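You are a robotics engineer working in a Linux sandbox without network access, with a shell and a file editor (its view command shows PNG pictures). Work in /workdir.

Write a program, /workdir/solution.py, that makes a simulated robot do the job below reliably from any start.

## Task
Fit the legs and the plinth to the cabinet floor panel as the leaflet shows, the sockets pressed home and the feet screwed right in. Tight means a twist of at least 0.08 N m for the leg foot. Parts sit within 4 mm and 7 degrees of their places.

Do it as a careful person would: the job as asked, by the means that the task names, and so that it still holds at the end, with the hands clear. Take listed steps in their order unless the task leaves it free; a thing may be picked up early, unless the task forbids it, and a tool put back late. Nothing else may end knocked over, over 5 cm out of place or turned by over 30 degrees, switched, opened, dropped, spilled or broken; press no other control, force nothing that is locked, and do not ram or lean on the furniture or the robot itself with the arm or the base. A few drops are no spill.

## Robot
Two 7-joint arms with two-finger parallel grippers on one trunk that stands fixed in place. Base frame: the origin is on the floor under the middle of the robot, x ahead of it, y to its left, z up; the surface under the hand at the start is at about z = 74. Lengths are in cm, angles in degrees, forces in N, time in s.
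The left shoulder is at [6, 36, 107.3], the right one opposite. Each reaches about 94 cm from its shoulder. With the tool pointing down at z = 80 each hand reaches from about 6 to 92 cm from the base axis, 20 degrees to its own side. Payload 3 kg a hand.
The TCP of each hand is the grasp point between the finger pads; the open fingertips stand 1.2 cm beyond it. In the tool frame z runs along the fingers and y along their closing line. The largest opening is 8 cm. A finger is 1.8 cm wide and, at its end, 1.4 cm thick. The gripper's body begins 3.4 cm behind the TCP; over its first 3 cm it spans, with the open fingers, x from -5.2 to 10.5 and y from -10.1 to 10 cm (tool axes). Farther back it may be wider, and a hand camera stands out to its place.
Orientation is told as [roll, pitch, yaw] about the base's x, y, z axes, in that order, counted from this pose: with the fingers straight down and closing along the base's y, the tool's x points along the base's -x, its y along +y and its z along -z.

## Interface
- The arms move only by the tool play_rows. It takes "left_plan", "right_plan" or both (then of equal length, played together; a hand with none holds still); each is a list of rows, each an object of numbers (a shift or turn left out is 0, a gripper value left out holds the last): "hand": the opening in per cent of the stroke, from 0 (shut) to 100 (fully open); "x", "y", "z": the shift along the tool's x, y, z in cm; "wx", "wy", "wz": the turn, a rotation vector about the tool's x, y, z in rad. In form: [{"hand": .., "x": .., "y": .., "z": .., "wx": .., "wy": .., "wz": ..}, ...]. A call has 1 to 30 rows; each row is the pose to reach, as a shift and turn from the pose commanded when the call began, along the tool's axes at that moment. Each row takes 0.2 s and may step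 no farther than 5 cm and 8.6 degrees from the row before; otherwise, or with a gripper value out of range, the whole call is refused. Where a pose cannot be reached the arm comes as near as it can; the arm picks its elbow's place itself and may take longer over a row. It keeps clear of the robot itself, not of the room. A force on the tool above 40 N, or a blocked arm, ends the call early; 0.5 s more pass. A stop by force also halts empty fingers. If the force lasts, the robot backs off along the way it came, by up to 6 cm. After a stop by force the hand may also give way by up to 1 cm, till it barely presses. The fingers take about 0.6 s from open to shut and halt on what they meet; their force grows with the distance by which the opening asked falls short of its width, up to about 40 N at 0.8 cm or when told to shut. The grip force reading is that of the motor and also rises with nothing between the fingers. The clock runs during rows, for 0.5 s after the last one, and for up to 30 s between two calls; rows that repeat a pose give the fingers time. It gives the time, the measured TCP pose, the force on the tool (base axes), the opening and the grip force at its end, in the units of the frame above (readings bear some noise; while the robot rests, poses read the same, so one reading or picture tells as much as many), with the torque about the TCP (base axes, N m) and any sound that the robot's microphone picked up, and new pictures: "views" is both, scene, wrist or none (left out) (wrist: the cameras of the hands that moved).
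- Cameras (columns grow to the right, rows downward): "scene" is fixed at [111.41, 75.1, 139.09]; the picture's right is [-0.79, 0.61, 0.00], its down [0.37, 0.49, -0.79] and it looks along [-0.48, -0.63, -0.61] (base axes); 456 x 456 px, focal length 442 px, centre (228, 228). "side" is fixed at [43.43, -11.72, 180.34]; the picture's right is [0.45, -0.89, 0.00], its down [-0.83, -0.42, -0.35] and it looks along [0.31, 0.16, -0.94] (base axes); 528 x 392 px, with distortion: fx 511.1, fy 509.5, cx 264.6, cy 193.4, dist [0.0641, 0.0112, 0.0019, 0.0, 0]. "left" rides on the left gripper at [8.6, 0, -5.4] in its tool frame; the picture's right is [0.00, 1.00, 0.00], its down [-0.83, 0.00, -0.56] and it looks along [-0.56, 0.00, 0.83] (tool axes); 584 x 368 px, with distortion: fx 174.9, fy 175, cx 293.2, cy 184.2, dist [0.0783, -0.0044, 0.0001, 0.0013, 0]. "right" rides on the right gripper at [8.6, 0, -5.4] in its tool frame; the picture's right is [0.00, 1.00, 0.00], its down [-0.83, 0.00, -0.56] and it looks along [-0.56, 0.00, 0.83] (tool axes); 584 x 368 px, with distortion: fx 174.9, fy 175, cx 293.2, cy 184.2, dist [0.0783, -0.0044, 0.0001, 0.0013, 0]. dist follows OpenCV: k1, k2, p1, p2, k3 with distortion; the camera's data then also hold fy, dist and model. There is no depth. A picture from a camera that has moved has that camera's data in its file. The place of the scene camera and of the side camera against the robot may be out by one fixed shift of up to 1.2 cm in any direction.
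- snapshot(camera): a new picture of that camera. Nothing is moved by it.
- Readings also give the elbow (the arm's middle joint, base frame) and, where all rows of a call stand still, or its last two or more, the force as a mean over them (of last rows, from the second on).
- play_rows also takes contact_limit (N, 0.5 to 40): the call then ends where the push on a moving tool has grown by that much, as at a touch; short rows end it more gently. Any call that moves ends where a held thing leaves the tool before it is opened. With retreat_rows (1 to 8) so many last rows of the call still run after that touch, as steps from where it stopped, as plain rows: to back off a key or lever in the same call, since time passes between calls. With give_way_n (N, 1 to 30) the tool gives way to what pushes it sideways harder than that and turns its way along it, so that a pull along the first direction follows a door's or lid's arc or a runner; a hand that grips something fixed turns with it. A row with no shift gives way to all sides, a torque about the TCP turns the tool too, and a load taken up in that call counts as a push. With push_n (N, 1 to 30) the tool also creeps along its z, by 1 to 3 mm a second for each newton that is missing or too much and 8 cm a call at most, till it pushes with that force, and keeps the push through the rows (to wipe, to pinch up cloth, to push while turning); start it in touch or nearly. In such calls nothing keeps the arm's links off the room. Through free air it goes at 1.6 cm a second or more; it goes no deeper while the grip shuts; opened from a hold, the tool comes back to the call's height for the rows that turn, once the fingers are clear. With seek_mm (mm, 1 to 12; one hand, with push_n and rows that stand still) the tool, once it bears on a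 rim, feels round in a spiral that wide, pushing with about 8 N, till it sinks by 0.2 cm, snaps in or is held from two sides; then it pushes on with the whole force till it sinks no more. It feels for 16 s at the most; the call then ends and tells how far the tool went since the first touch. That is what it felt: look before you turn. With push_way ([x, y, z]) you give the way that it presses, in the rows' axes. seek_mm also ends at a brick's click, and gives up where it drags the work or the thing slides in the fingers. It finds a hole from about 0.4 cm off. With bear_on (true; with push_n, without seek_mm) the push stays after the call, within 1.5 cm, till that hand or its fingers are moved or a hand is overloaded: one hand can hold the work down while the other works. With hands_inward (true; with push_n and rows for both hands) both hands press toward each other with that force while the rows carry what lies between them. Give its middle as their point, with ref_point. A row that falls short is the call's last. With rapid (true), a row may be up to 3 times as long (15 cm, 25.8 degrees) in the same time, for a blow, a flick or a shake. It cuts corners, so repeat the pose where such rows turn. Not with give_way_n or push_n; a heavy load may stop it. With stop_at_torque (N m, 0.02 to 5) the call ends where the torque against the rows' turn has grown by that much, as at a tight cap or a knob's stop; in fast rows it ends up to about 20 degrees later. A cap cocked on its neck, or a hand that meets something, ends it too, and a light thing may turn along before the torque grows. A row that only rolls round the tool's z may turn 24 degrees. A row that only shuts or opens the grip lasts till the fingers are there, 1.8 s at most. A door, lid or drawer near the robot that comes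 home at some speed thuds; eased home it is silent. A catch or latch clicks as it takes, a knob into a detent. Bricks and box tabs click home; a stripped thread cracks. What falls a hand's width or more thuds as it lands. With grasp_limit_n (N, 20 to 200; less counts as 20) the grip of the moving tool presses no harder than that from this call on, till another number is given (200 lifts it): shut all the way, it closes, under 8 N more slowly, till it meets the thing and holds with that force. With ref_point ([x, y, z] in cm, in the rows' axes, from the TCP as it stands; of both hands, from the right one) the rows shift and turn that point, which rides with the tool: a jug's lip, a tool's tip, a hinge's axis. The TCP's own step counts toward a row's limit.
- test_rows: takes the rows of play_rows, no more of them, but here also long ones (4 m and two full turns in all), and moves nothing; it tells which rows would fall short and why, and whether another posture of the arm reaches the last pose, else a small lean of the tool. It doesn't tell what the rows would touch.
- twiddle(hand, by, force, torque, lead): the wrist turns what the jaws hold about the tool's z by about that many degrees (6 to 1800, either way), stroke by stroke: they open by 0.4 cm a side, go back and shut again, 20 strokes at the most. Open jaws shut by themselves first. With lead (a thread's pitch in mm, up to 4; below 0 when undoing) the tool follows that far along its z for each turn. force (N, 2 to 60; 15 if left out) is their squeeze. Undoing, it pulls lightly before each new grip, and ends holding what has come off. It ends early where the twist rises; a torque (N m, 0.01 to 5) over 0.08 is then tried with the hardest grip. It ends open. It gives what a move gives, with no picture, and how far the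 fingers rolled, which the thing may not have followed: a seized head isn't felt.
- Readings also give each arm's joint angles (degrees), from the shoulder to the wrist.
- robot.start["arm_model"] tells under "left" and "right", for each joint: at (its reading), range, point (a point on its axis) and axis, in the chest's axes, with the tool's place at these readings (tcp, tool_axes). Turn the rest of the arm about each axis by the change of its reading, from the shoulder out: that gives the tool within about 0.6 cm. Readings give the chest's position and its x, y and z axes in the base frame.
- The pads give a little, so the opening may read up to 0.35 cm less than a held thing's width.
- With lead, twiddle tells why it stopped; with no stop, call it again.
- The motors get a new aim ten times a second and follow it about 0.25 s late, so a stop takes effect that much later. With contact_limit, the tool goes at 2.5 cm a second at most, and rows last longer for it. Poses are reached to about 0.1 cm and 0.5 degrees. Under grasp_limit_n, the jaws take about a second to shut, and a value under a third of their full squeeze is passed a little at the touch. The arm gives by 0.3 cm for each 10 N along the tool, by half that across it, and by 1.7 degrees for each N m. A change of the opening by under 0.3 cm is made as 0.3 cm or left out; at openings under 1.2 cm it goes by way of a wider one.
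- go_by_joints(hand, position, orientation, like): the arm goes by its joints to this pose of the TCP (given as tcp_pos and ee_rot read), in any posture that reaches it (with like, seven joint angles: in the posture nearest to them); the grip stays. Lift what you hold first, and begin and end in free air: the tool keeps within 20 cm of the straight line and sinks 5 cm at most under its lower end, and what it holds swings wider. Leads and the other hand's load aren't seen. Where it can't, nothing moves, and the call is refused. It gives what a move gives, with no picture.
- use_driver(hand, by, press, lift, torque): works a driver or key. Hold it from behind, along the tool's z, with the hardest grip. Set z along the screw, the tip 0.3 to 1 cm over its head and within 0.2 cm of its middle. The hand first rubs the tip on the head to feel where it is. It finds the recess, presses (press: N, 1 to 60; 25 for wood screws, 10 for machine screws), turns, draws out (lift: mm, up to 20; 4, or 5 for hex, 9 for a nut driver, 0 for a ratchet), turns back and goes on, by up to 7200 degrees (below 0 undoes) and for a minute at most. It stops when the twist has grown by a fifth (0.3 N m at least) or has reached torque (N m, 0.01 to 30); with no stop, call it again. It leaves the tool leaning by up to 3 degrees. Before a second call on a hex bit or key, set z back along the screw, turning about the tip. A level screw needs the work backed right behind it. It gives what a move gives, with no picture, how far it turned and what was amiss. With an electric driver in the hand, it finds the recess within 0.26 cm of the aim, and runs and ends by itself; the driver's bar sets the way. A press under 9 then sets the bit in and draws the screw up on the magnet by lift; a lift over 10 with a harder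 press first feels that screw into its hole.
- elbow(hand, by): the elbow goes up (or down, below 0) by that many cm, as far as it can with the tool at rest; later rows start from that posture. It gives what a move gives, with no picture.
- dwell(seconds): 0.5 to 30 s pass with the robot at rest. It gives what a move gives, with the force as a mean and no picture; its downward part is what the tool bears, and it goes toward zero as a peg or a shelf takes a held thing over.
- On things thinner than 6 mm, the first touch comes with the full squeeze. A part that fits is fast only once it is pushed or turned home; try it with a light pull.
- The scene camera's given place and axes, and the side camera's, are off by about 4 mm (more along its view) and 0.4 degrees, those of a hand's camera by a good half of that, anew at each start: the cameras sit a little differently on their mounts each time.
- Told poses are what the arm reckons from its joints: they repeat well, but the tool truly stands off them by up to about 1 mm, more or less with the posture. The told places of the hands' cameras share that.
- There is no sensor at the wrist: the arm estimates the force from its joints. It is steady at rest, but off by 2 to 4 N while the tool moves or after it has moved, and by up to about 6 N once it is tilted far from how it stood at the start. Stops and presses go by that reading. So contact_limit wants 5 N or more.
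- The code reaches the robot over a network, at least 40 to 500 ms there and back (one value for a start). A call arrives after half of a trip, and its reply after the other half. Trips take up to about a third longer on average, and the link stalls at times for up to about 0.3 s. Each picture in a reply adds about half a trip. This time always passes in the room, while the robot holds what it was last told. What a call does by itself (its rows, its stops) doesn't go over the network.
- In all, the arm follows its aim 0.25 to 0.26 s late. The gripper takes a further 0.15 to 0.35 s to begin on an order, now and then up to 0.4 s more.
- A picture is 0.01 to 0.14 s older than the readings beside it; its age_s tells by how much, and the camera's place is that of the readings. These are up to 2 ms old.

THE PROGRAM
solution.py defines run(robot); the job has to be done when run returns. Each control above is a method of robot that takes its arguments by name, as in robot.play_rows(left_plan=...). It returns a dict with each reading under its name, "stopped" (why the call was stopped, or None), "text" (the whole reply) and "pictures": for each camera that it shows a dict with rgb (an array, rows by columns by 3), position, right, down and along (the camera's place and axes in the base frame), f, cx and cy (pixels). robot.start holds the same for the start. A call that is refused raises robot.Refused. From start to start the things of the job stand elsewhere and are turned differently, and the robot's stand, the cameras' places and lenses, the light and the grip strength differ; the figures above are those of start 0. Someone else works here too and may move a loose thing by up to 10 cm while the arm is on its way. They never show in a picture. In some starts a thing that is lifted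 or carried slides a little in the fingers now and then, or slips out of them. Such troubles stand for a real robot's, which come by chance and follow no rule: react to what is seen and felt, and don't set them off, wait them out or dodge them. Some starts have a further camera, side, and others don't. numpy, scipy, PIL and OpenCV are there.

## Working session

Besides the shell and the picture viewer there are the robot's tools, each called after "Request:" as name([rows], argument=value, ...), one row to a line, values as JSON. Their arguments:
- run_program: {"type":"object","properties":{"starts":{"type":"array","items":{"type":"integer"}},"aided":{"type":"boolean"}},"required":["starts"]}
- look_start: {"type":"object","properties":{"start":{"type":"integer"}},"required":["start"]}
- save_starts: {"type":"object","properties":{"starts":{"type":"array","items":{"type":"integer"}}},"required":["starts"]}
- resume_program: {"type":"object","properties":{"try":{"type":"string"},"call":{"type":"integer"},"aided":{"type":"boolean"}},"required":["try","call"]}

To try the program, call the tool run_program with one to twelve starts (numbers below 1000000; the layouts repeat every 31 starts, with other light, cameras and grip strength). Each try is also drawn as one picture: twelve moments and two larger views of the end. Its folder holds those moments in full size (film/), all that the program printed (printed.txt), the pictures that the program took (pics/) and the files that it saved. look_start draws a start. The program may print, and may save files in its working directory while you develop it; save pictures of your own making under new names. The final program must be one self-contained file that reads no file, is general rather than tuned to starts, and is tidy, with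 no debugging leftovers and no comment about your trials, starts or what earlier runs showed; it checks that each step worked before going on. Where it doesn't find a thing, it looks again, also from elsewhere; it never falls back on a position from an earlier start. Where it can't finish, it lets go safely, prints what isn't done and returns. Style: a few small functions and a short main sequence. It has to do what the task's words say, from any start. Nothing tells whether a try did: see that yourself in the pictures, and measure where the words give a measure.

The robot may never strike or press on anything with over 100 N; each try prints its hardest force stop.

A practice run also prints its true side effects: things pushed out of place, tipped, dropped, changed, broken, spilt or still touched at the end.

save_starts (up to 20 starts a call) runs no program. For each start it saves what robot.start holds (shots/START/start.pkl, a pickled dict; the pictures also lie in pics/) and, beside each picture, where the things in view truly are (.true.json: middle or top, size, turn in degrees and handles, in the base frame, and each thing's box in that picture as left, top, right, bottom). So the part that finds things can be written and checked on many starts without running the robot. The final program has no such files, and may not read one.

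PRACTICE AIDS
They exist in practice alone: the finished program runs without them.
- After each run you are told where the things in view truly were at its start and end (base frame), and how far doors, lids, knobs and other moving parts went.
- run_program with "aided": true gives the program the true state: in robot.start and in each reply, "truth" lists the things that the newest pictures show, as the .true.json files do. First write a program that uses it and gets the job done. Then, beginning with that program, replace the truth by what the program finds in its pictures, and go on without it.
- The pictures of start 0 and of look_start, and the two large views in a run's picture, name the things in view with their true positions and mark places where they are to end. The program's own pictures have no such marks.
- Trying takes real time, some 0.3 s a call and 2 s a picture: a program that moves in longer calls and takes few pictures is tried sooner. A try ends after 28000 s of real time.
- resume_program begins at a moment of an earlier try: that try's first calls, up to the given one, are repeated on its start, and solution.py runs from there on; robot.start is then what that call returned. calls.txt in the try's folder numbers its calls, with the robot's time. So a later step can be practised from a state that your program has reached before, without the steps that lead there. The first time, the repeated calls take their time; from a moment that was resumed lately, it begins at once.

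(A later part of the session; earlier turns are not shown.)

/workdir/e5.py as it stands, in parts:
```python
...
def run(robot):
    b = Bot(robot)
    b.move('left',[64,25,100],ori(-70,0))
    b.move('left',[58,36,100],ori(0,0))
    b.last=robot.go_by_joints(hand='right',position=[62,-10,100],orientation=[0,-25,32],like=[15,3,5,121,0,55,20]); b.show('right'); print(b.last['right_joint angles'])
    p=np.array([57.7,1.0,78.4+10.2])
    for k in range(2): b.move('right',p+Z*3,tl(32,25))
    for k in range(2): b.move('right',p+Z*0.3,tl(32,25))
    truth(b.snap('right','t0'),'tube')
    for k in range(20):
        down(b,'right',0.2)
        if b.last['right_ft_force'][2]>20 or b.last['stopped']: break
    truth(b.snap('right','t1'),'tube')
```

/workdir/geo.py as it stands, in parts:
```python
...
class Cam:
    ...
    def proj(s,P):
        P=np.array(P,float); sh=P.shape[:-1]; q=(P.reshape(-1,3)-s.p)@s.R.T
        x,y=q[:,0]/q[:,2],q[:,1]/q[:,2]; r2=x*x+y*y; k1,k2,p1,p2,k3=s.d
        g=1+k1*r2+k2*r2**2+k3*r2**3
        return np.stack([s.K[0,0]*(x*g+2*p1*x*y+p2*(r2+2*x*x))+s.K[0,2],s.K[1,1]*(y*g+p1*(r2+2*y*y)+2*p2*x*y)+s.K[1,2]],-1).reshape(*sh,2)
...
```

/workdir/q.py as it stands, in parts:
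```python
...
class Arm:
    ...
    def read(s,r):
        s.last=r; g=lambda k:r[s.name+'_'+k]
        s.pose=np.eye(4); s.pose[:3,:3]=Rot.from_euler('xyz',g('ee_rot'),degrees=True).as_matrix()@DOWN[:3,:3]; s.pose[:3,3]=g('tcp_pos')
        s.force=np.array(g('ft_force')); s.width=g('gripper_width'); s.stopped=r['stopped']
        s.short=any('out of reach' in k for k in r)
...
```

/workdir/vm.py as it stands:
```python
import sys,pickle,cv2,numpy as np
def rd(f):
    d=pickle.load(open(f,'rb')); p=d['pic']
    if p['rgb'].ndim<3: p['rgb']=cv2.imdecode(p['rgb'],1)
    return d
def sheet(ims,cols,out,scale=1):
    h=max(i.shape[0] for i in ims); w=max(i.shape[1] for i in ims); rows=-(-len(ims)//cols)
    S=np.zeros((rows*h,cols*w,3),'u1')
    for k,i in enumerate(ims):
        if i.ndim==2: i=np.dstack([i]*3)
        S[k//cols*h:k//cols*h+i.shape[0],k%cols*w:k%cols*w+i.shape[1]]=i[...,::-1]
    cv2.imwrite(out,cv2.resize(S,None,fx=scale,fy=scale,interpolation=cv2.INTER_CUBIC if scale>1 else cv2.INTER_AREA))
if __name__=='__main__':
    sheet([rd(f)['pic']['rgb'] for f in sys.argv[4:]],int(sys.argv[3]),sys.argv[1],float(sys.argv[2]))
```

View /workdir/v/a.png

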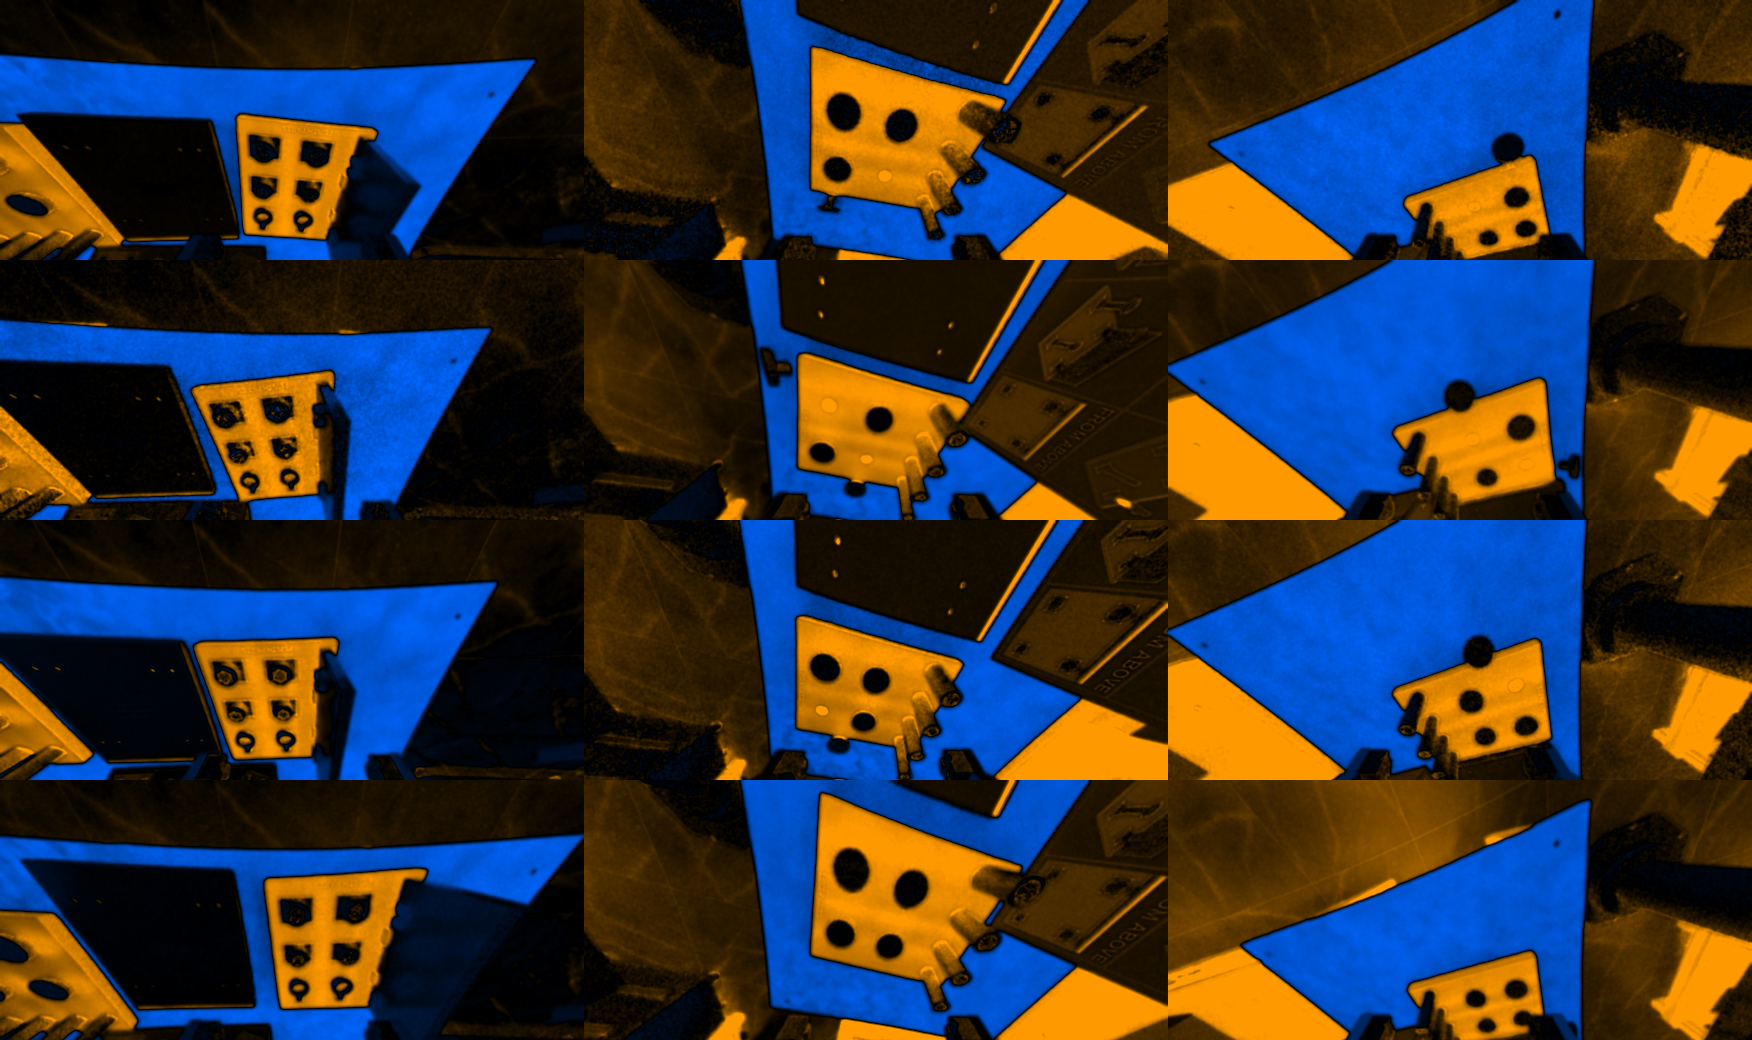

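```bash
mkdir -p /workdir/src && cd /workdir && cat > src/a_geometry.py <<'EOF'
"""Fit four legs and a plinth to a cabinet floor panel, in the order of the leaflet.

Lengths are in cm, angles in degrees, forces in N. Poses are 4 x 4 matrices in the base frame.
"""
import itertools

import cv2
import numpy as np
from numpy.linalg import inv, norm
from scipy import ndimage
from scipy.spatial import ConvexHull
from scipy.spatial.transform import Rotation

# ---------------------------------------------------------------- poses

UP = np.array([0.0, 0.0, 1.0])
FINGERS_DOWN = np.diag([-1.0, 1.0, -1.0, 1.0])


def frame(at=(0, 0, 0), yaw=0, pitch=0, roll=0):
    pose = np.eye(4)
    pose[:3, :3] = Rotation.from_euler('ZXY', [yaw, roll, pitch], degrees=True).as_matrix()
    pose[:3, 3] = at
    return pose


def tool(at, yaw=0, tilt=0):
    """A tool pose; with a tilt the fingers point forward, away from the hand's camera."""
    return frame(at, yaw, -tilt) @ FINGERS_DOWN


def shifted(pose, by):
    return frame(by) @ pose


def raised(pose, by):
    return shifted(pose, by * UP)


def nudged(pose, step, about):
    """The pose after a small shift and turn (six numbers; the turn in rad, about a point)."""
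    change = np.eye(4)
    change[:3, :3] = Rotation.from_rotvec(step[3:]).as_matrix()
    change[:3, 3] = step[:3] + about - change[:3, :3] @ about
    return change @ pose


def place(pose, points):
    return points @ pose[:3, :3].T + pose[:3, 3]


def heading(pose):
    return np.degrees(np.arctan2(pose[1, 0], pose[0, 0]))


def lean(pose):
    return np.degrees(np.arccos(np.clip(abs(pose[2, 2]), 0, 1)))


def wrap(angle, period=360):
    return (angle + period / 2) % period - period / 2


def unit(vectors):
    return vectors / (norm(vectors, axis=-1, keepdims=True) + 1e-12)


# ---------------------------------------------------------------- shapes

class Solid:
    """A convex piece of a shape, with points strung along its edges."""

    def __init__(self, corners):
        self.corners = np.array(corners, float)
        hull = ConvexHull(self.corners)
        self.planes = np.unique(hull.equations.round(6), axis=0)
        marks = []
        for face, k in np.ndindex(hull.neighbors.shape):
            one, other = hull.equations[[face, hull.neighbors[face, k]], :3]
            if face < hull.neighbors[face, k] and one @ other < 0.9999:
                a, b = self.corners[np.delete(hull.simplices[face], k)]
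                count = int(np.clip(norm(b - a) / 0.35, 1, 30))
                marks += [(a + (b - a) * (i + 0.5) / count, b - a, one, other) for i in range(count)]
        self.points, self.ways, self.one, self.other = np.transpose(marks, (1, 0, 2))

    def outline(self, eye):
        """The edge points on the outline seen from eye, and their outward normals."""
        sight = self.points - eye
        rim = (sight * self.one).sum(1) * (sight * self.other).sum(1) < 0
        normals = unit(np.cross(self.ways[rim], sight[rim]))
        outward = np.sign((normals * (self.one + self.other)[rim]).sum(1))
        return self.points[rim], normals * outward[:, None]

    def entry(self, eye, points):
        """Where the sight lines to the points enter the solid (1 at the point, inf if never)."""
        slope = (points - eye) @ self.planes[:, :3].T + 1e-12
        cross = -(self.planes[:, :3] @ eye + self.planes[:, 3]) / slope
        first = np.where(slope < 0, cross, 0).max(1)
        return np.where(first < np.where(slope > 0, cross, np.inf).min(1), first, np.inf)

    def depth(self, points):
        """Roughly how far inside the points lie; below zero outside."""
        return -(points @ self.planes[:, :3].T + self.planes[:, 3]).max(-1)


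def box(xs, ys, zs):
    return Solid(list(itertools.product(xs, ys, zs)))


def rod(radius, zs, x=0, y=0, sides=24):
    turns = np.arange(sides) * 2 * np.pi / sides
    return Solid([(x + radius * np.cos(a), y + radius * np.sin(a), z) for a in turns for z in zs])


TABLE, PANEL_TOP, TRAY_TOP = 74.0, 75.8, 76.4
PANEL_HALF = (14.6, 13.2)
LEGS = [(7.6, 8.8), (7.6, -8.8), (-9.6, 8.8), (-9.6, -8.8)]  # the first two at the green edge
PEG = 1.6

# Each shape stands as it does when fitted, with its x toward the green edge.
SHAPES = {
    'socket': [box((-2.2, 2.2), (-2.8, 2.8), (0, 0.4)), rod(2.05, (0.4, 2.6)),
               rod(0.4, (-1.1, 0), y=PEG, sides=8), rod(0.4, (-1.1, 0), y=-PEG, sides=8)],
    'tube': [rod(1.43, (0, 2.15), sides=6), rod(1.6, (2.15, 11.6))],
    'clip': [rod(2.03, (0, 1.4)), box((1.9, 3.5), (-0.28, 0.28), (0, 1.4)),
             box((3.5, 3.75), (-1, 1), (0, 1.4))],
    'foot': [rod(1.0, (0, 2.2), sides=12), rod(2.65, (2.2, 3.5))],
    'plinth': [box((-0.8, 0.8), (-13.2, 13.2), (0, 14.5)),
               box((-1.7, -0.8), (7.3, 10.3), (1.85, 4.5)), box((-1.7, -0.8), (-10.3, -7.3), (1.85, 4.5))],
    'holes': [rod(0.47, (-0.01, 0), y=y, sides=12) for y in (PEG, -PEG)],
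}
EOF
cat > dev.py <<'EOF'
"""offline helpers"""
import glob,pickle,sys,time
from vm import rd,sheet
import numpy as np
np.set_printoptions(precision=2,suppress=True,linewidth=190)
def src(*names):
    return '\n\n'.join(open(f).read() for n in names for f in sorted(glob.glob(f'/workdir/src/{n}_*.py')))
KIND={'leg socket':'socket','leg tube':'tube','plinth clip':'clip','leg foot':'foot','plinth':'plinth','cabinet floor panel':'panel'}
MID={'socket':(0,0,.75),'tube':(0,0,5.8),'clip':(.86,0,.7),'foot':(0,0,1.75),'plinth':(-.45,0,7.25),'panel':(0,0,-.9)}
def things(T): return (T['things'] if isinstance(T,dict) else T) or []
def tpose(t,frame):
    k=KIND[t['name']]; return k,frame(t['centre'],t['yaw']+90)@frame(-np.array(MID[k]))
def alltruth(ds,frame):
    out=[]
    for d in ds:
        for t in things(d['truth']):
            out=[u for u in out if np.linalg.norm(np.array(u['centre'])-t['centre'])>1]+[t]
    return [tpose(t,frame)+(t,) for t in out if t['name'] in KIND]
EOF
cat > t7.py <<'EOF'
from dev import *
exec(src('a'))
from geo import Cam
import matplotlib; matplotlib.use('Agg'); import matplotlib.pyplot as plt
EOF
python3 t7.py; python3 - <<'EOF'
import os; os.chdir('/workdir')
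from dev import *
exec(src('a'))
from geo import Cam
ims=[]
for s in (1,4,15,25):
  fs=sorted(glob.glob(f'runs/011_start{s}/v*_*.pkl'))[:14]; ds=[rd(f) for f in fs]; TT=alltruth(ds,frame)
  for d in (ds[2],ds[9],ds[10]):
    rgb=d['pic']['rgb'].astype('f4')
    palms=[np.median(g['pic']['rgb'][-12:,250:330].reshape(-1,3),0) for g in ds if g['hand']==d['hand']]
    w=np.median([p/p.mean() for p in palms if p.max()<245],0)
    a=cv2.GaussianBlur(rgb/w.astype('f4'),(0,0),.8); a/=a.mean()
    c=(a[...,2]-a[...,0])/(a.mean(2)+1)
    o=(np.dstack([np.clip(-c*5,0,1),(abs(c)>.09)*.5,np.clip(c*5,0,1)])*255).astype('u1').copy()
    cam=Cam(d['pic'])
    for k,P,t in TT:
        if k=='panel' or t['tilt']>9 or 1: continue
        for S in SHAPES[k]:
            p,n=S.outline(place(inv(P),cam.p))
            for u in cam.proj(place(P,p)):
                if abs(u).max()<1e3: cv2.circle(o,tuple(u.round().astype(int)),0,(255,255,255))
    ims.append(o[:260])
sheet(ims,3,'v/a.png')
EOF
```

```text
Traceback (most recent call last):
  File "/workdir/t7.py", line 4, in <module>
    import matplotlib; matplotlib.use('Agg'); import matplotlib.pyplot as plt
    ^^^^^^^^^^^^^^^^^
ModuleNotFoundError: No module named 'matplotlib'
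```

View /workdir/v/a.png

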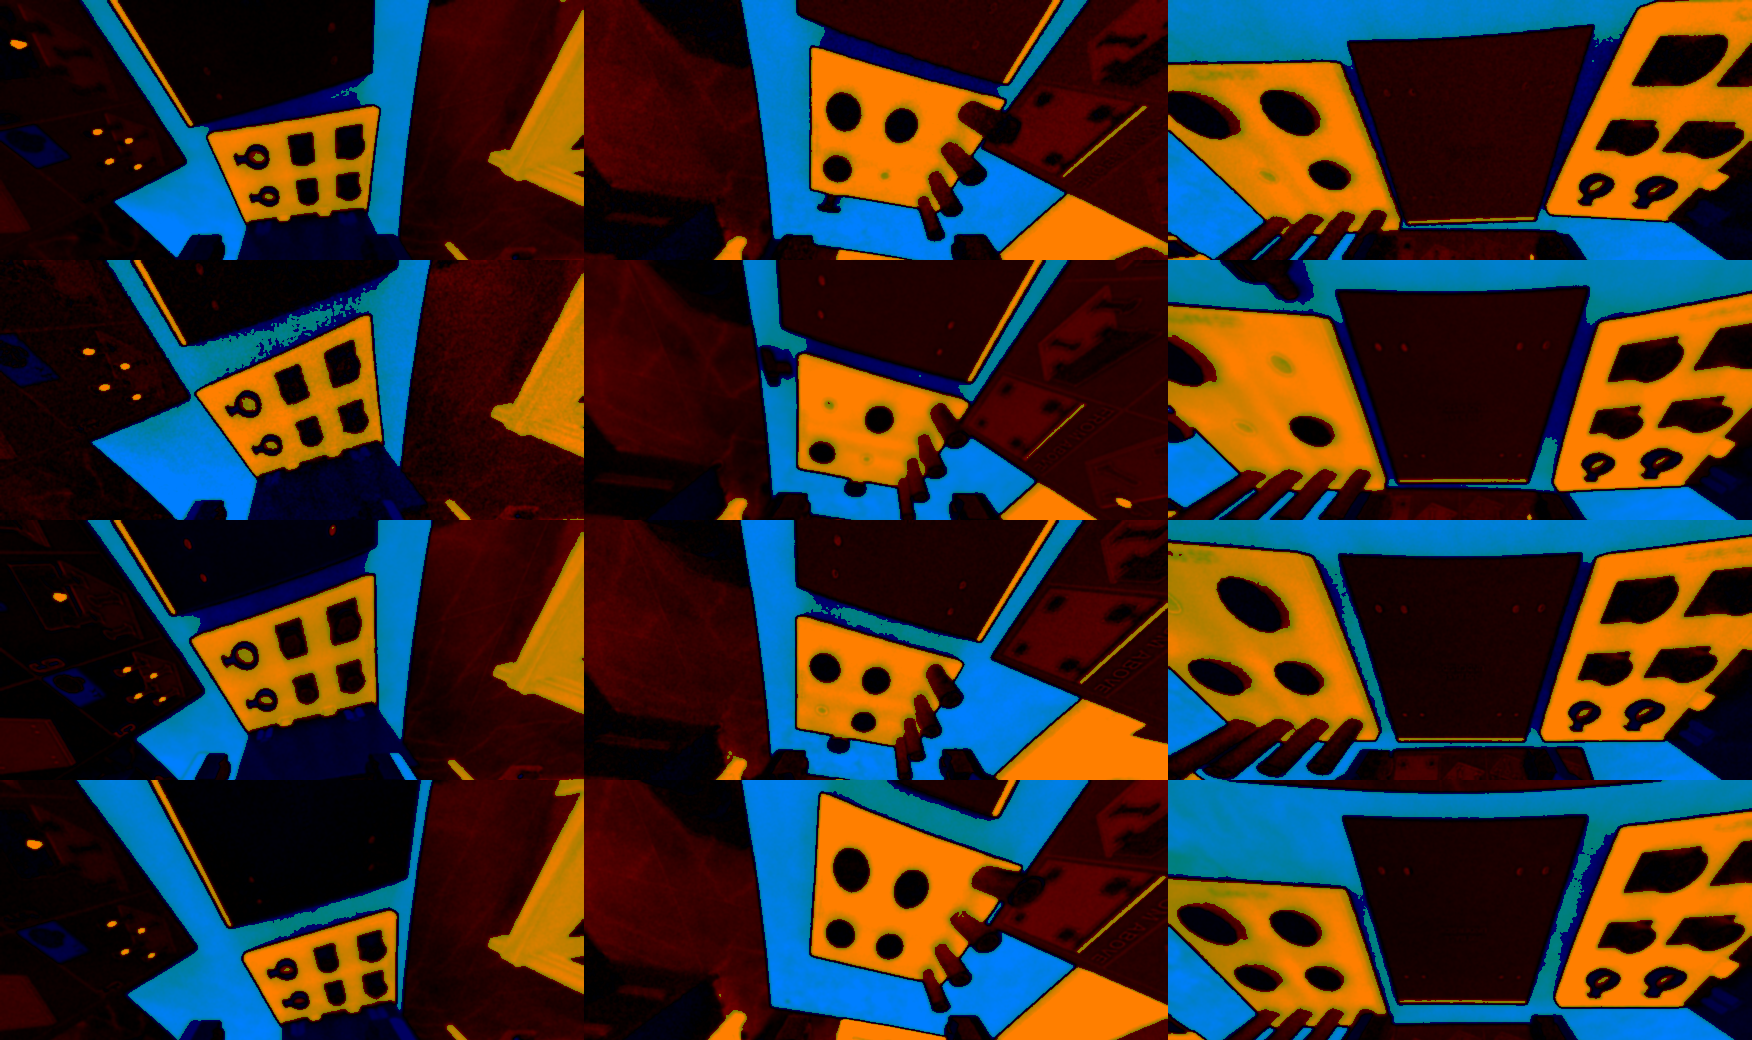

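```bash
cd /workdir && cat > src/b_vision.py <<'EOF'
# ---------------------------------------------------------------- seeing

class Camera:
    """What is learnt about a hand camera: how it sits on its mount, and its white."""

    def __init__(self):
        self.mount = np.eye(4)
        self.white = None


class View:
    """One picture of a hand camera, in balanced colours."""
    CLEAR_ROWS = 228  # the fingers stand below this row

    def __init__(self, picture, camera):
        self.camera = camera
        self.told = np.eye(4)
        self.told[:3] = np.transpose([picture[key] for key in ('right', 'down', 'along', 'position')])
        self.focus = np.array([picture['f'], picture.get('fy', picture['f'])])
        self.centre = np.array([picture['cx'], picture['cy']])
        self.lens = picture.get('dist', np.zeros(5))
        rgb = cv2.GaussianBlur(np.float32(picture['rgb']), (0, 0), 0.7)
        if camera.white is None:
            camera.white = white_of(rgb)
        self.rgb = rgb / camera.white / rgb.mean()
        self.light = self.rgb.mean(2)
        self.blue = self.rgb[..., 2] - self.rgb[..., 0]

    @property
    def pose(self):
        return self.told @ self.camera.mount

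    @property
    def eye(self):
        return self.pose[:3, 3]

    def project(self, points):
        x, y, z = np.moveaxis(place(inv(self.pose), points), -1, 0)
        x, y = np.clip([x, y] / np.maximum(z, 0.01), -2.2, 2.2)
        k1, k2, p1, p2, k3 = self.lens
        r = x * x + y * y
        bulge = 1 + r * (k1 + r * (k2 + r * k3)) + 2 * (p1 * y + p2 * x)
        return np.stack([x * bulge + p2 * r, y * bulge + p1 * r], -1) * self.focus + self.centre

    def sample(self, image, points, rows=CLEAR_ROWS):
        """The image's values at these points of the room; NaN where they are out of sight."""
        u, v = np.moveaxis(self.project(points), -1, 0)
        return ndimage.map_coordinates(image[:rows], [v, u], order=1, cval=np.nan)

    def on_level(self, points, level):
        """Where the sight lines through the points meet a level."""
        sight = points - self.eye
        return self.eye + sight * (level - self.eye[2]) / np.minimum(sight[..., 2:], -1e-3)

    def bare(self, points, panel):
        """Whether bare table, tray or panel shows at the points, so that nothing stands there."""
        blue, light = self.sample(self.blue, points), self.sample(self.light, points)
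        on_panel = (abs(place(inv(panel), self.on_level(points, PANEL_TOP))[..., :2]) < PANEL_HALF).all(-1)
        return (blue > 0.13 * (light + 0.4)) | (-blue > 0.1 * (light + 1)) | (on_panel & (light > 0.95))


def white_of(rgb):
    """The colour cast of a picture, from its bright and nearly grey pixels."""
    pixels = rgb.reshape(-1, 3)
    pixels = pixels[pixels.max(1) < 245]
    pixels = pixels[pixels.min(1) > np.percentile(pixels.min(1), 75)]
    return np.float32(np.median(pixels / pixels.mean(1, keepdims=True), 0) / [1.02, 1.01, 0.97])


def edges(view, kind, pose, reach, others=(), rows=View.CLEAR_ROWS, ground=0):
    """Look for a shape's outline within reach (cm) of where the pose puts it.

    Gives, for each point of the outline in sight: the point, its outward normal, how far out
    the picture's edge lies, the size of a pixel there and the edge's strength.
    """
    eye = place(inv(pose), view.eye)
    points, normals = map(np.vstack, zip(*(solid.outline(eye) for solid in SHAPES[kind])))
    points, normals = place(pose, points), normals @ pose[:3, :3].T
    free = points[:, 2] > ground - 0.05
    for other, at in ((kind, pose), *others):
        back = inv(at)
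        beside = place(back, points + normals * (0.08 if at is pose else 0.25))
        for solid in SHAPES[other]:
            entry = solid.entry(place(back, view.eye), beside)
            free &= view.eye[2] + np.minimum(entry, 1e3) * (points[:, 2] - view.eye[2]) < ground
    points, normals = points[free], normals[free]
    pixel = norm(points - view.eye, axis=1) / view.focus[0]
    span = np.maximum(reach, 1.5 * pixel)[:, None] * np.linspace(-1, 1, 15)
    line = points[:, None] + normals[:, None] * span[..., None]
    half = normals[:, None] * pixel[:, None, None] * 0.7
    image = abs(view.blue) * 2 if kind in ('clip', 'plinth') else view.light + abs(view.blue) / 2
    rise = view.sample(image, line + half, rows) - view.sample(image, line - half, rows)
    seen = ~np.isnan(rise).any(1)
    rise, span = rise[seen], span[seen]
    index = np.arange(len(rise))
    best = np.clip((rise * (1 - 0.3 * np.linspace(-1, 1, 15) ** 2)).argmax(1), 1, 13)
    before, peak, after = (rise[index, best + k] for k in (-1, 0, 1))
    between = np.clip((after - before) / np.maximum(4 * peak - 2 * before - 2 * after, 1e-6), -1, 1)
    offsets = span[index, best] + between * span[:, -1] / 7
    return points[seen], normals[seen], offsets, pixel[seen], np.clip(peak / 0.1, 0, 1)


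def slopes(points, normals, about):
    """How each outline point moves along its normal under a small shift and turn."""
    return np.hstack([normals, np.cross(points - about, normals)])


def trust(offsets, pixel, strength, reach):
    return strength / (1 + (offsets / np.maximum(reach / 3, pixel / 2)) ** 2) ** 2 / (2 * pixel) ** 2


def fit(measure, pose, freedom, reaches=(0.7, 0.7, 0.4, 0.4, 0.2, 0.2)):
    """Move a pose till its outline lies on the pictures' edges.

    measure(pose, reach) lists edges; freedom tells how far the pose may be out along (cm) and
    about (degrees) its axes. Gives the pose and the share of the outline that was met.
    """
    axes = np.kron(np.eye(2), pose[:3, :3])
    spread = axes * (np.array(freedom) * np.repeat([1, np.pi / 180], 3))
    moved = np.zeros(6)
    for reach in reaches:
        points, normals, offsets, pixel, strength = map(np.concatenate, zip(*measure(pose, reach)))
        slope = slopes(points, normals, pose[:3, 3]) @ spread
        weighted = slope.T * trust(offsets, pixel, strength, reach)
        step = np.linalg.solve(weighted @ slope + np.eye(6), weighted @ offsets - moved)
        moved += step
        pose = nudged(pose, spread @ step, pose[:3, 3])
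    met = strength * (abs(offsets - slope @ step) < 0.04 + 0.6 * pixel)
    return pose, met.sum() / max(len(met), 25)


def calibrate(views, panel):
    """Find the panel's pose and how the cameras sit on their mounts from the panel's holes."""
    cameras = list({view.camera: None for view in views})
    spread = np.r_[2, 2, 0.01, 0, 0, 0.1, np.tile([0.3, 0.3, 0.3, 0.007, 0.007, 0.007], len(cameras))]
    moved = np.zeros(len(spread))
    for reach in (0.7, 0.7, 0.5, 0.5, 0.3, 0.3, 0.2, 0.2):
        matrix, pull, met = np.eye(len(spread)), -moved, []
        for view, leg in itertools.product(views, LEGS):
            points, normals, offsets, pixel, strength = edges(view, 'holes', panel @ frame((*leg, 0)), reach)
            slope = np.zeros((len(points), len(spread)))
            slope[:, :6] = slopes(points, normals, panel[:3, 3])
            first = 6 + 6 * cameras.index(view.camera)
            slope[:, first:first + 6] = -slopes(points, normals, view.eye) @ np.kron(np.eye(2), view.pose[:3, :3])
            weighted = (slope * spread).T * trust(offsets, pixel, strength, reach) * 4
            matrix, pull = matrix + weighted @ (slope * spread), pull + weighted @ offsets
            met += list(strength * (abs(offsets) < 0.04 + 0.6 * pixel))
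        step = np.linalg.solve(matrix, pull)
        moved += step
        panel_step, *camera_steps = (spread * step).reshape(-1, 6)
        panel = nudged(panel, panel_step, panel[:3, 3])
        for camera, change in zip(cameras, camera_steps):
            camera.mount = camera.mount @ nudged(np.eye(4), change, np.zeros(3))
    return panel, sum(met) / max(len(met), 100)


class Grid:
    """Cells over the bench, at a list of levels."""
    LOW, HIGH = np.array([42.0, -55.0]), np.array([102.0, 70.0])

    def __init__(self, size, levels):
        self.size, self.levels = size, np.array(levels, float)
        xs, ys = (np.arange(low, high, size) for low, high in zip(self.LOW, self.HIGH))
        self.points = np.stack(np.meshgrid(xs, ys, self.levels, indexing='ij'), -1)

    def mean(self, values, cells, marks):
        """For each cell (two indices) the mean of the values at the marks (dx, dy, z) around it."""
        steps = np.round(marks[:, :2] / self.size).astype(int)
        level = abs(marks[:, 2:] - self.levels).argmin(1)
        flat = (cells[:, :1] + steps[:, 0]) * values.shape[1] + cells[:, 1:] + steps[:, 1]
        return values.take(flat * values.shape[2] + level, mode='clip').mean(1)


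def spot_panel(views):
    """Search the bench for a white board with a green far edge. Gives a rough pose and a score."""
    grid = Grid(0.4, [PANEL_TOP])
    white, green = np.zeros((2, *grid.points.shape[:3]))
    for view in views:
        red, mid, blue = np.moveaxis(view.rgb, 2, 0)
        plain = (view.rgb.min(2) > 1) & (abs(view.blue) < 0.15 * view.light)
        white = np.fmax(white, view.sample(np.float32(plain), grid.points))
        green = np.fmax(green, view.sample(np.clip((mid - np.maximum(red, blue)) * 8, 0, 1), grid.points))
    along = np.linspace(-0.9, 0.9, 12)

    def outline(margin):
        x, y = np.add(PANEL_HALF, margin)
        return [(-x, y * t, 0) for t in along] + [(x * t, side * y, 0) for t in along for side in (1, -1)]
    stripe = [(PANEL_HALF[0] - 0.4, PANEL_HALF[1] * t, 0) for t in along]
    cells = np.argwhere(ndimage.minimum_filter(ndimage.maximum_filter(white[..., 0], 9), 21) > 0.5)
    best = (np.eye(4), 0)
    for yaw in range(-40, 41) if len(cells) else ():
        inner, outer, edge = (place(frame(yaw=yaw), np.array(m)) for m in (outline(-0.5), outline(0.7), stripe))
        score = grid.mean(white, cells, inner) - grid.mean(white, cells, outer) + grid.mean(green, cells, edge)
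        if score.max() / 2 > best[1]:
            best = frame(grid.points[(*cells[score.argmax()], 0)], yaw), score.max() / 2
    return best
EOF
cat > t8.py <<'EOF'
from dev import *
exec(src('a','b'))
def loadrun(s,pre='runs/011_start'):
    ds=[rd(f) for f in sorted(glob.glob(f'{pre}{s}/v*_*.pkl'))]
    cams={'left':Camera(),'right':Camera()}
    for d in sorted(ds,key=lambda d:d['tag']!='panel'): d['view']=View(d['pic'],cams[d['hand']])
    return ds,cams
if __name__=='__main__':
  for s in (1,4,6,11,15,25):
    ds,cams=loadrun(s); TT=alltruth(ds[:14],frame); PT=[P for k,P,t in TT if k=='panel'][0]
    t0=time.time(); P,sc=spot_panel([d['view'] for d in ds if d['tag']=='tray'][::3]); t1=time.time()
    print(s,'spot',P[:3,3]-PT[:3,3],heading(P)-heading(PT),round(sc,2),round(t1-t0,2),cams['left'].white,cams['right'].white)
    P,q=calibrate([d['view'] for d in ds[:14]],P)
    print('  cal',P[:3,3]-PT[:3,3],round(heading(P)-heading(PT),2),round(q,2),round(time.time()-t1,2),*[np.r_[c.mount[:3,3],Rotation.from_matrix(c.mount[:3,:3]).as_rotvec(degrees=True)] for c in cams.values()])
EOF
python3 t8.py
```

```text
1 spot [-0.4 -0.  -0. ] 0.0 0.44 0.2 [1. 1. 1.] [1.02 1.   0.97]
  cal [-0.08  0.02 -0.  ] -0.08 1.0 0.41 [0.04 0.14 0.   0.05 0.03 0.08] [-0.28  0.13 -0.11 -0.02 -0.15  0.27]
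4 spot [-0.5 -0.1 -0. ] -1.0 0.49 0.21 [1.02 1.02 0.95] [1.07 1.01 0.92]
  cal [-0.09 -0.15 -0.  ] -0.22 0.94 0.36 [ 0.01 -0.23 -0.34  0.05  0.2  -0.21] [-0.14  0.22  0.24 -0.01  0.18 -0.39]
6 spot [-0.5  0.1 -0. ] -1.0 0.44 0.17 [0.98 1.02 1.  ] [0.98 1.01 1.01]
  cal [-0.18  0.03 -0.  ] 0.17 0.97 0.39 [ 0.    0.06 -0.16  0.04 -0.06 -0.1 ] [-0.09  0.21 -0.17  0.1   0.07  0.07]
11 spot [-0.6 -0.1 -0. ] 1.0 0.46 0.19 [1.   1.02 0.98] [1.07 1.01 0.92]
  cal [-0.15  0.08 -0.  ] 0.34 0.99 0.41 [ 0.04 -0.02  0.07 -0.01 -0.07 -0.19] [-0.01  0.16 -0.51  0.03 -0.22 -0.12]
15 spot [-0.8 -0.2 -0. ] 0.0 0.45 0.18 [1.11 1.   0.89] [1.05 1.01 0.93]
  cal [-0.14 -0.01 -0.  ] -0.02 1.0 0.41 [-0.18  0.16 -0.11  0.16 -0.23  0.11] [ 0.27  0.27 -0.43 -0.05  0.01  0.2 ]
25 spot [ 0.2 -0.5 -0. ] 0.0 0.96 0.25 [1.03 1.   0.97] [1.05 1.02 0.92]
  cal [-0.05 -0.03  0.  ] -0.35 0.98 0.4 [-0.02 -0.08  0.28 -0.03 -0.01  0.29] [ 0.01  0.06 -0.26  0.08 -0.14  0.1 ]
```

```bash
cd /workdir && sed -i 's/LEGS = \[(7.6, 8.8), (7.6, -8.8), (-9.6, 8.8), (-9.6, -8.8)\]/LEGS = [(7.5, 8.8), (7.5, -8.8), (-9.7, 8.8), (-9.7, -8.8)]/' src/a_geometry.py && cat > t9.py <<'EOF'
from t8 import *
ims=[]
for s in (1,15,25):
    ds,cams=loadrun(s); P,sc=spot_panel([d['view'] for d in ds if d['tag']=='tray'][::3]); P,q=calibrate([d['view'] for d in ds[:14]],P)
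    x,y=np.meshgrid(np.arange(-17,17,.08),np.arange(15,-15,-.08)); pts=place(P,np.stack([x,y,0*x],-1))
    for d in (ds[0],ds[5]):
        v=d['view']; im=np.nan_to_num(np.dstack([v.sample(v.rgb[...,k],pts) for k in range(3)]))
        im=(np.clip(im/2,0,1)*255).astype('u1').copy()
        for a in (-14.6,14.6): cv2.line(im,(int((a+17)/.08),0),(int((a+17)/.08),375),(255,0,0))
        for a in (-13.2,13.2): cv2.line(im,(0,int((15-a)/.08)),(425,int((15-a)/.08)),(255,0,0))
        ims.append(im)
        print(s,[np.array([v.sample(v.rgb[...,k],place(P,np.array([[a,0,0]])))[0] for k in range(3)]) for a in (12,13.6,14,14.4,15)])
sheet(ims,4,'v/a.png')
EOF
python3 t9.py
```

```text
1 [array([nan, nan, nan], dtype=float32), array([nan, nan, nan], dtype=float32), array([nan, nan, nan], dtype=float32), array([nan, nan, nan], dtype=float32), array([nan, nan, nan], dtype=float32)]
1 [array([1.56, 1.55, 1.49], dtype=float32), array([1.09, 1.33, 0.82], dtype=float32), array([0.89, 1.25, 0.51], dtype=float32), array([0.91, 1.08, 0.78], dtype=float32), array([0.44, 0.53, 0.62], dtype=float32)]
15 [array([nan, nan, nan], dtype=float32), array([nan, nan, nan], dtype=float32), array([nan, nan, nan], dtype=float32), array([nan, nan, nan], dtype=float32), array([nan, nan, nan], dtype=float32)]
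15 [array([1.56, 1.55, 1.48], dtype=float32), array([1.11, 1.34, 0.82], dtype=float32), array([0.9 , 1.25, 0.53], dtype=float32), array([0.83, 1.  , 0.71], dtype=float32), array([0.49, 0.58, 0.67], dtype=float32)]
25 [array([1.51, 1.5 , 1.43], dtype=float32), array([1.16, 1.34, 0.98], dtype=float32), array([0.95, 1.17, 0.78], dtype=float32), array([nan, nan, nan], dtype=float32), array([nan, nan, nan], dtype=float32)]
25 [array([1.6 , 1.58, 1.52], dtype=float32), array([1.23, 1.43, 0.98], dtype=float32), array([0.96, 1.31, 0.58], dtype=float32), array([0.91, 1.13, 0.76], dtype=float32), array([0.6 , 0.71, 0.82], dtype=float32)]
```

View /workdir/v/a.png

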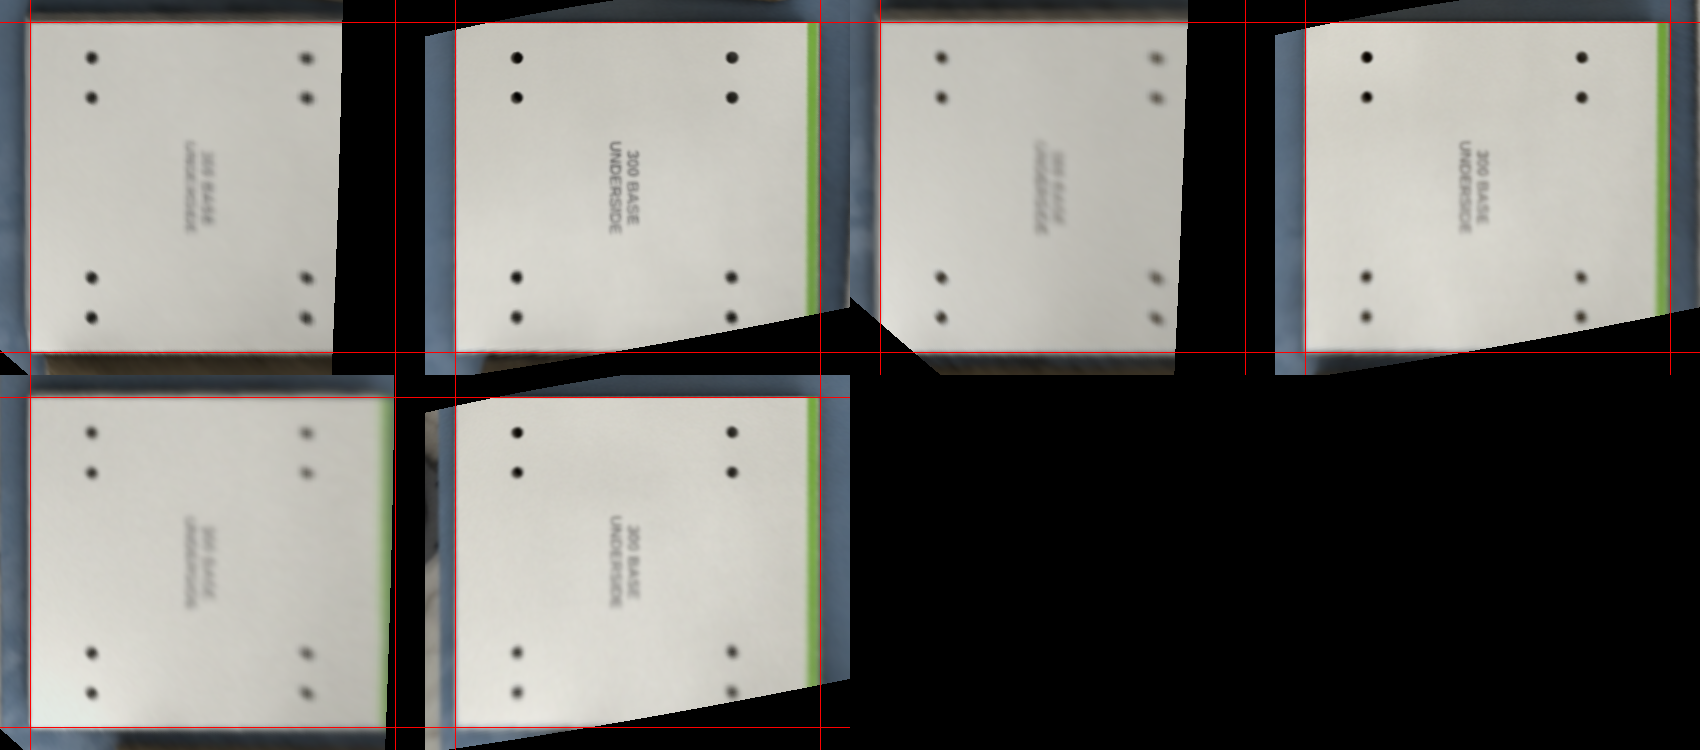

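```bash
cd /workdir && cat >> src/b_vision.py <<'EOF'


def carve(views, panel, grid):
    """1 in the cells where something may stand, 0 where a picture sees past to bare ground."""
    points = grid.points.reshape(-1, 3)
    left, sightings = np.arange(len(points)), np.zeros(len(points))
    for view in views:
        sightings[left] += ~np.isnan(view.sample(view.light, points[left]))
        left = left[~view.bare(points[left], panel)]
    filled = np.zeros(len(points), np.float32)
    filled[left] = np.where(sightings[left] > 1, 1, 0.5)
    return filled.reshape(grid.points.shape[:3])
EOF
cat > t9.py <<'EOF'
from t8 import *
ims=[]
for s in (4,6,25):
    ds,cams=loadrun(s); V=[d['view'] for d in ds[:14]]; P,sc=spot_panel(V); P,q=calibrate(V,P)
    g=Grid(.25,[74.6,75.6,76.9,77.5,78.6,82,85.3]); t0=time.time(); F=carve(V,P,g); print(sc,time.time()-t0)
    for k in range(7): ims.append((np.pad(F[:,:,k].T[::-1],3,constant_values=.3)*255).astype('u1'))
sheet(ims,7,'v/a.png')
EOF
python3 t9.py
```

```text
0.9951309872170289 2.304827928543091
0.9766780531240834 2.0479736328125
0.9554681933174531 1.913905143737793
```

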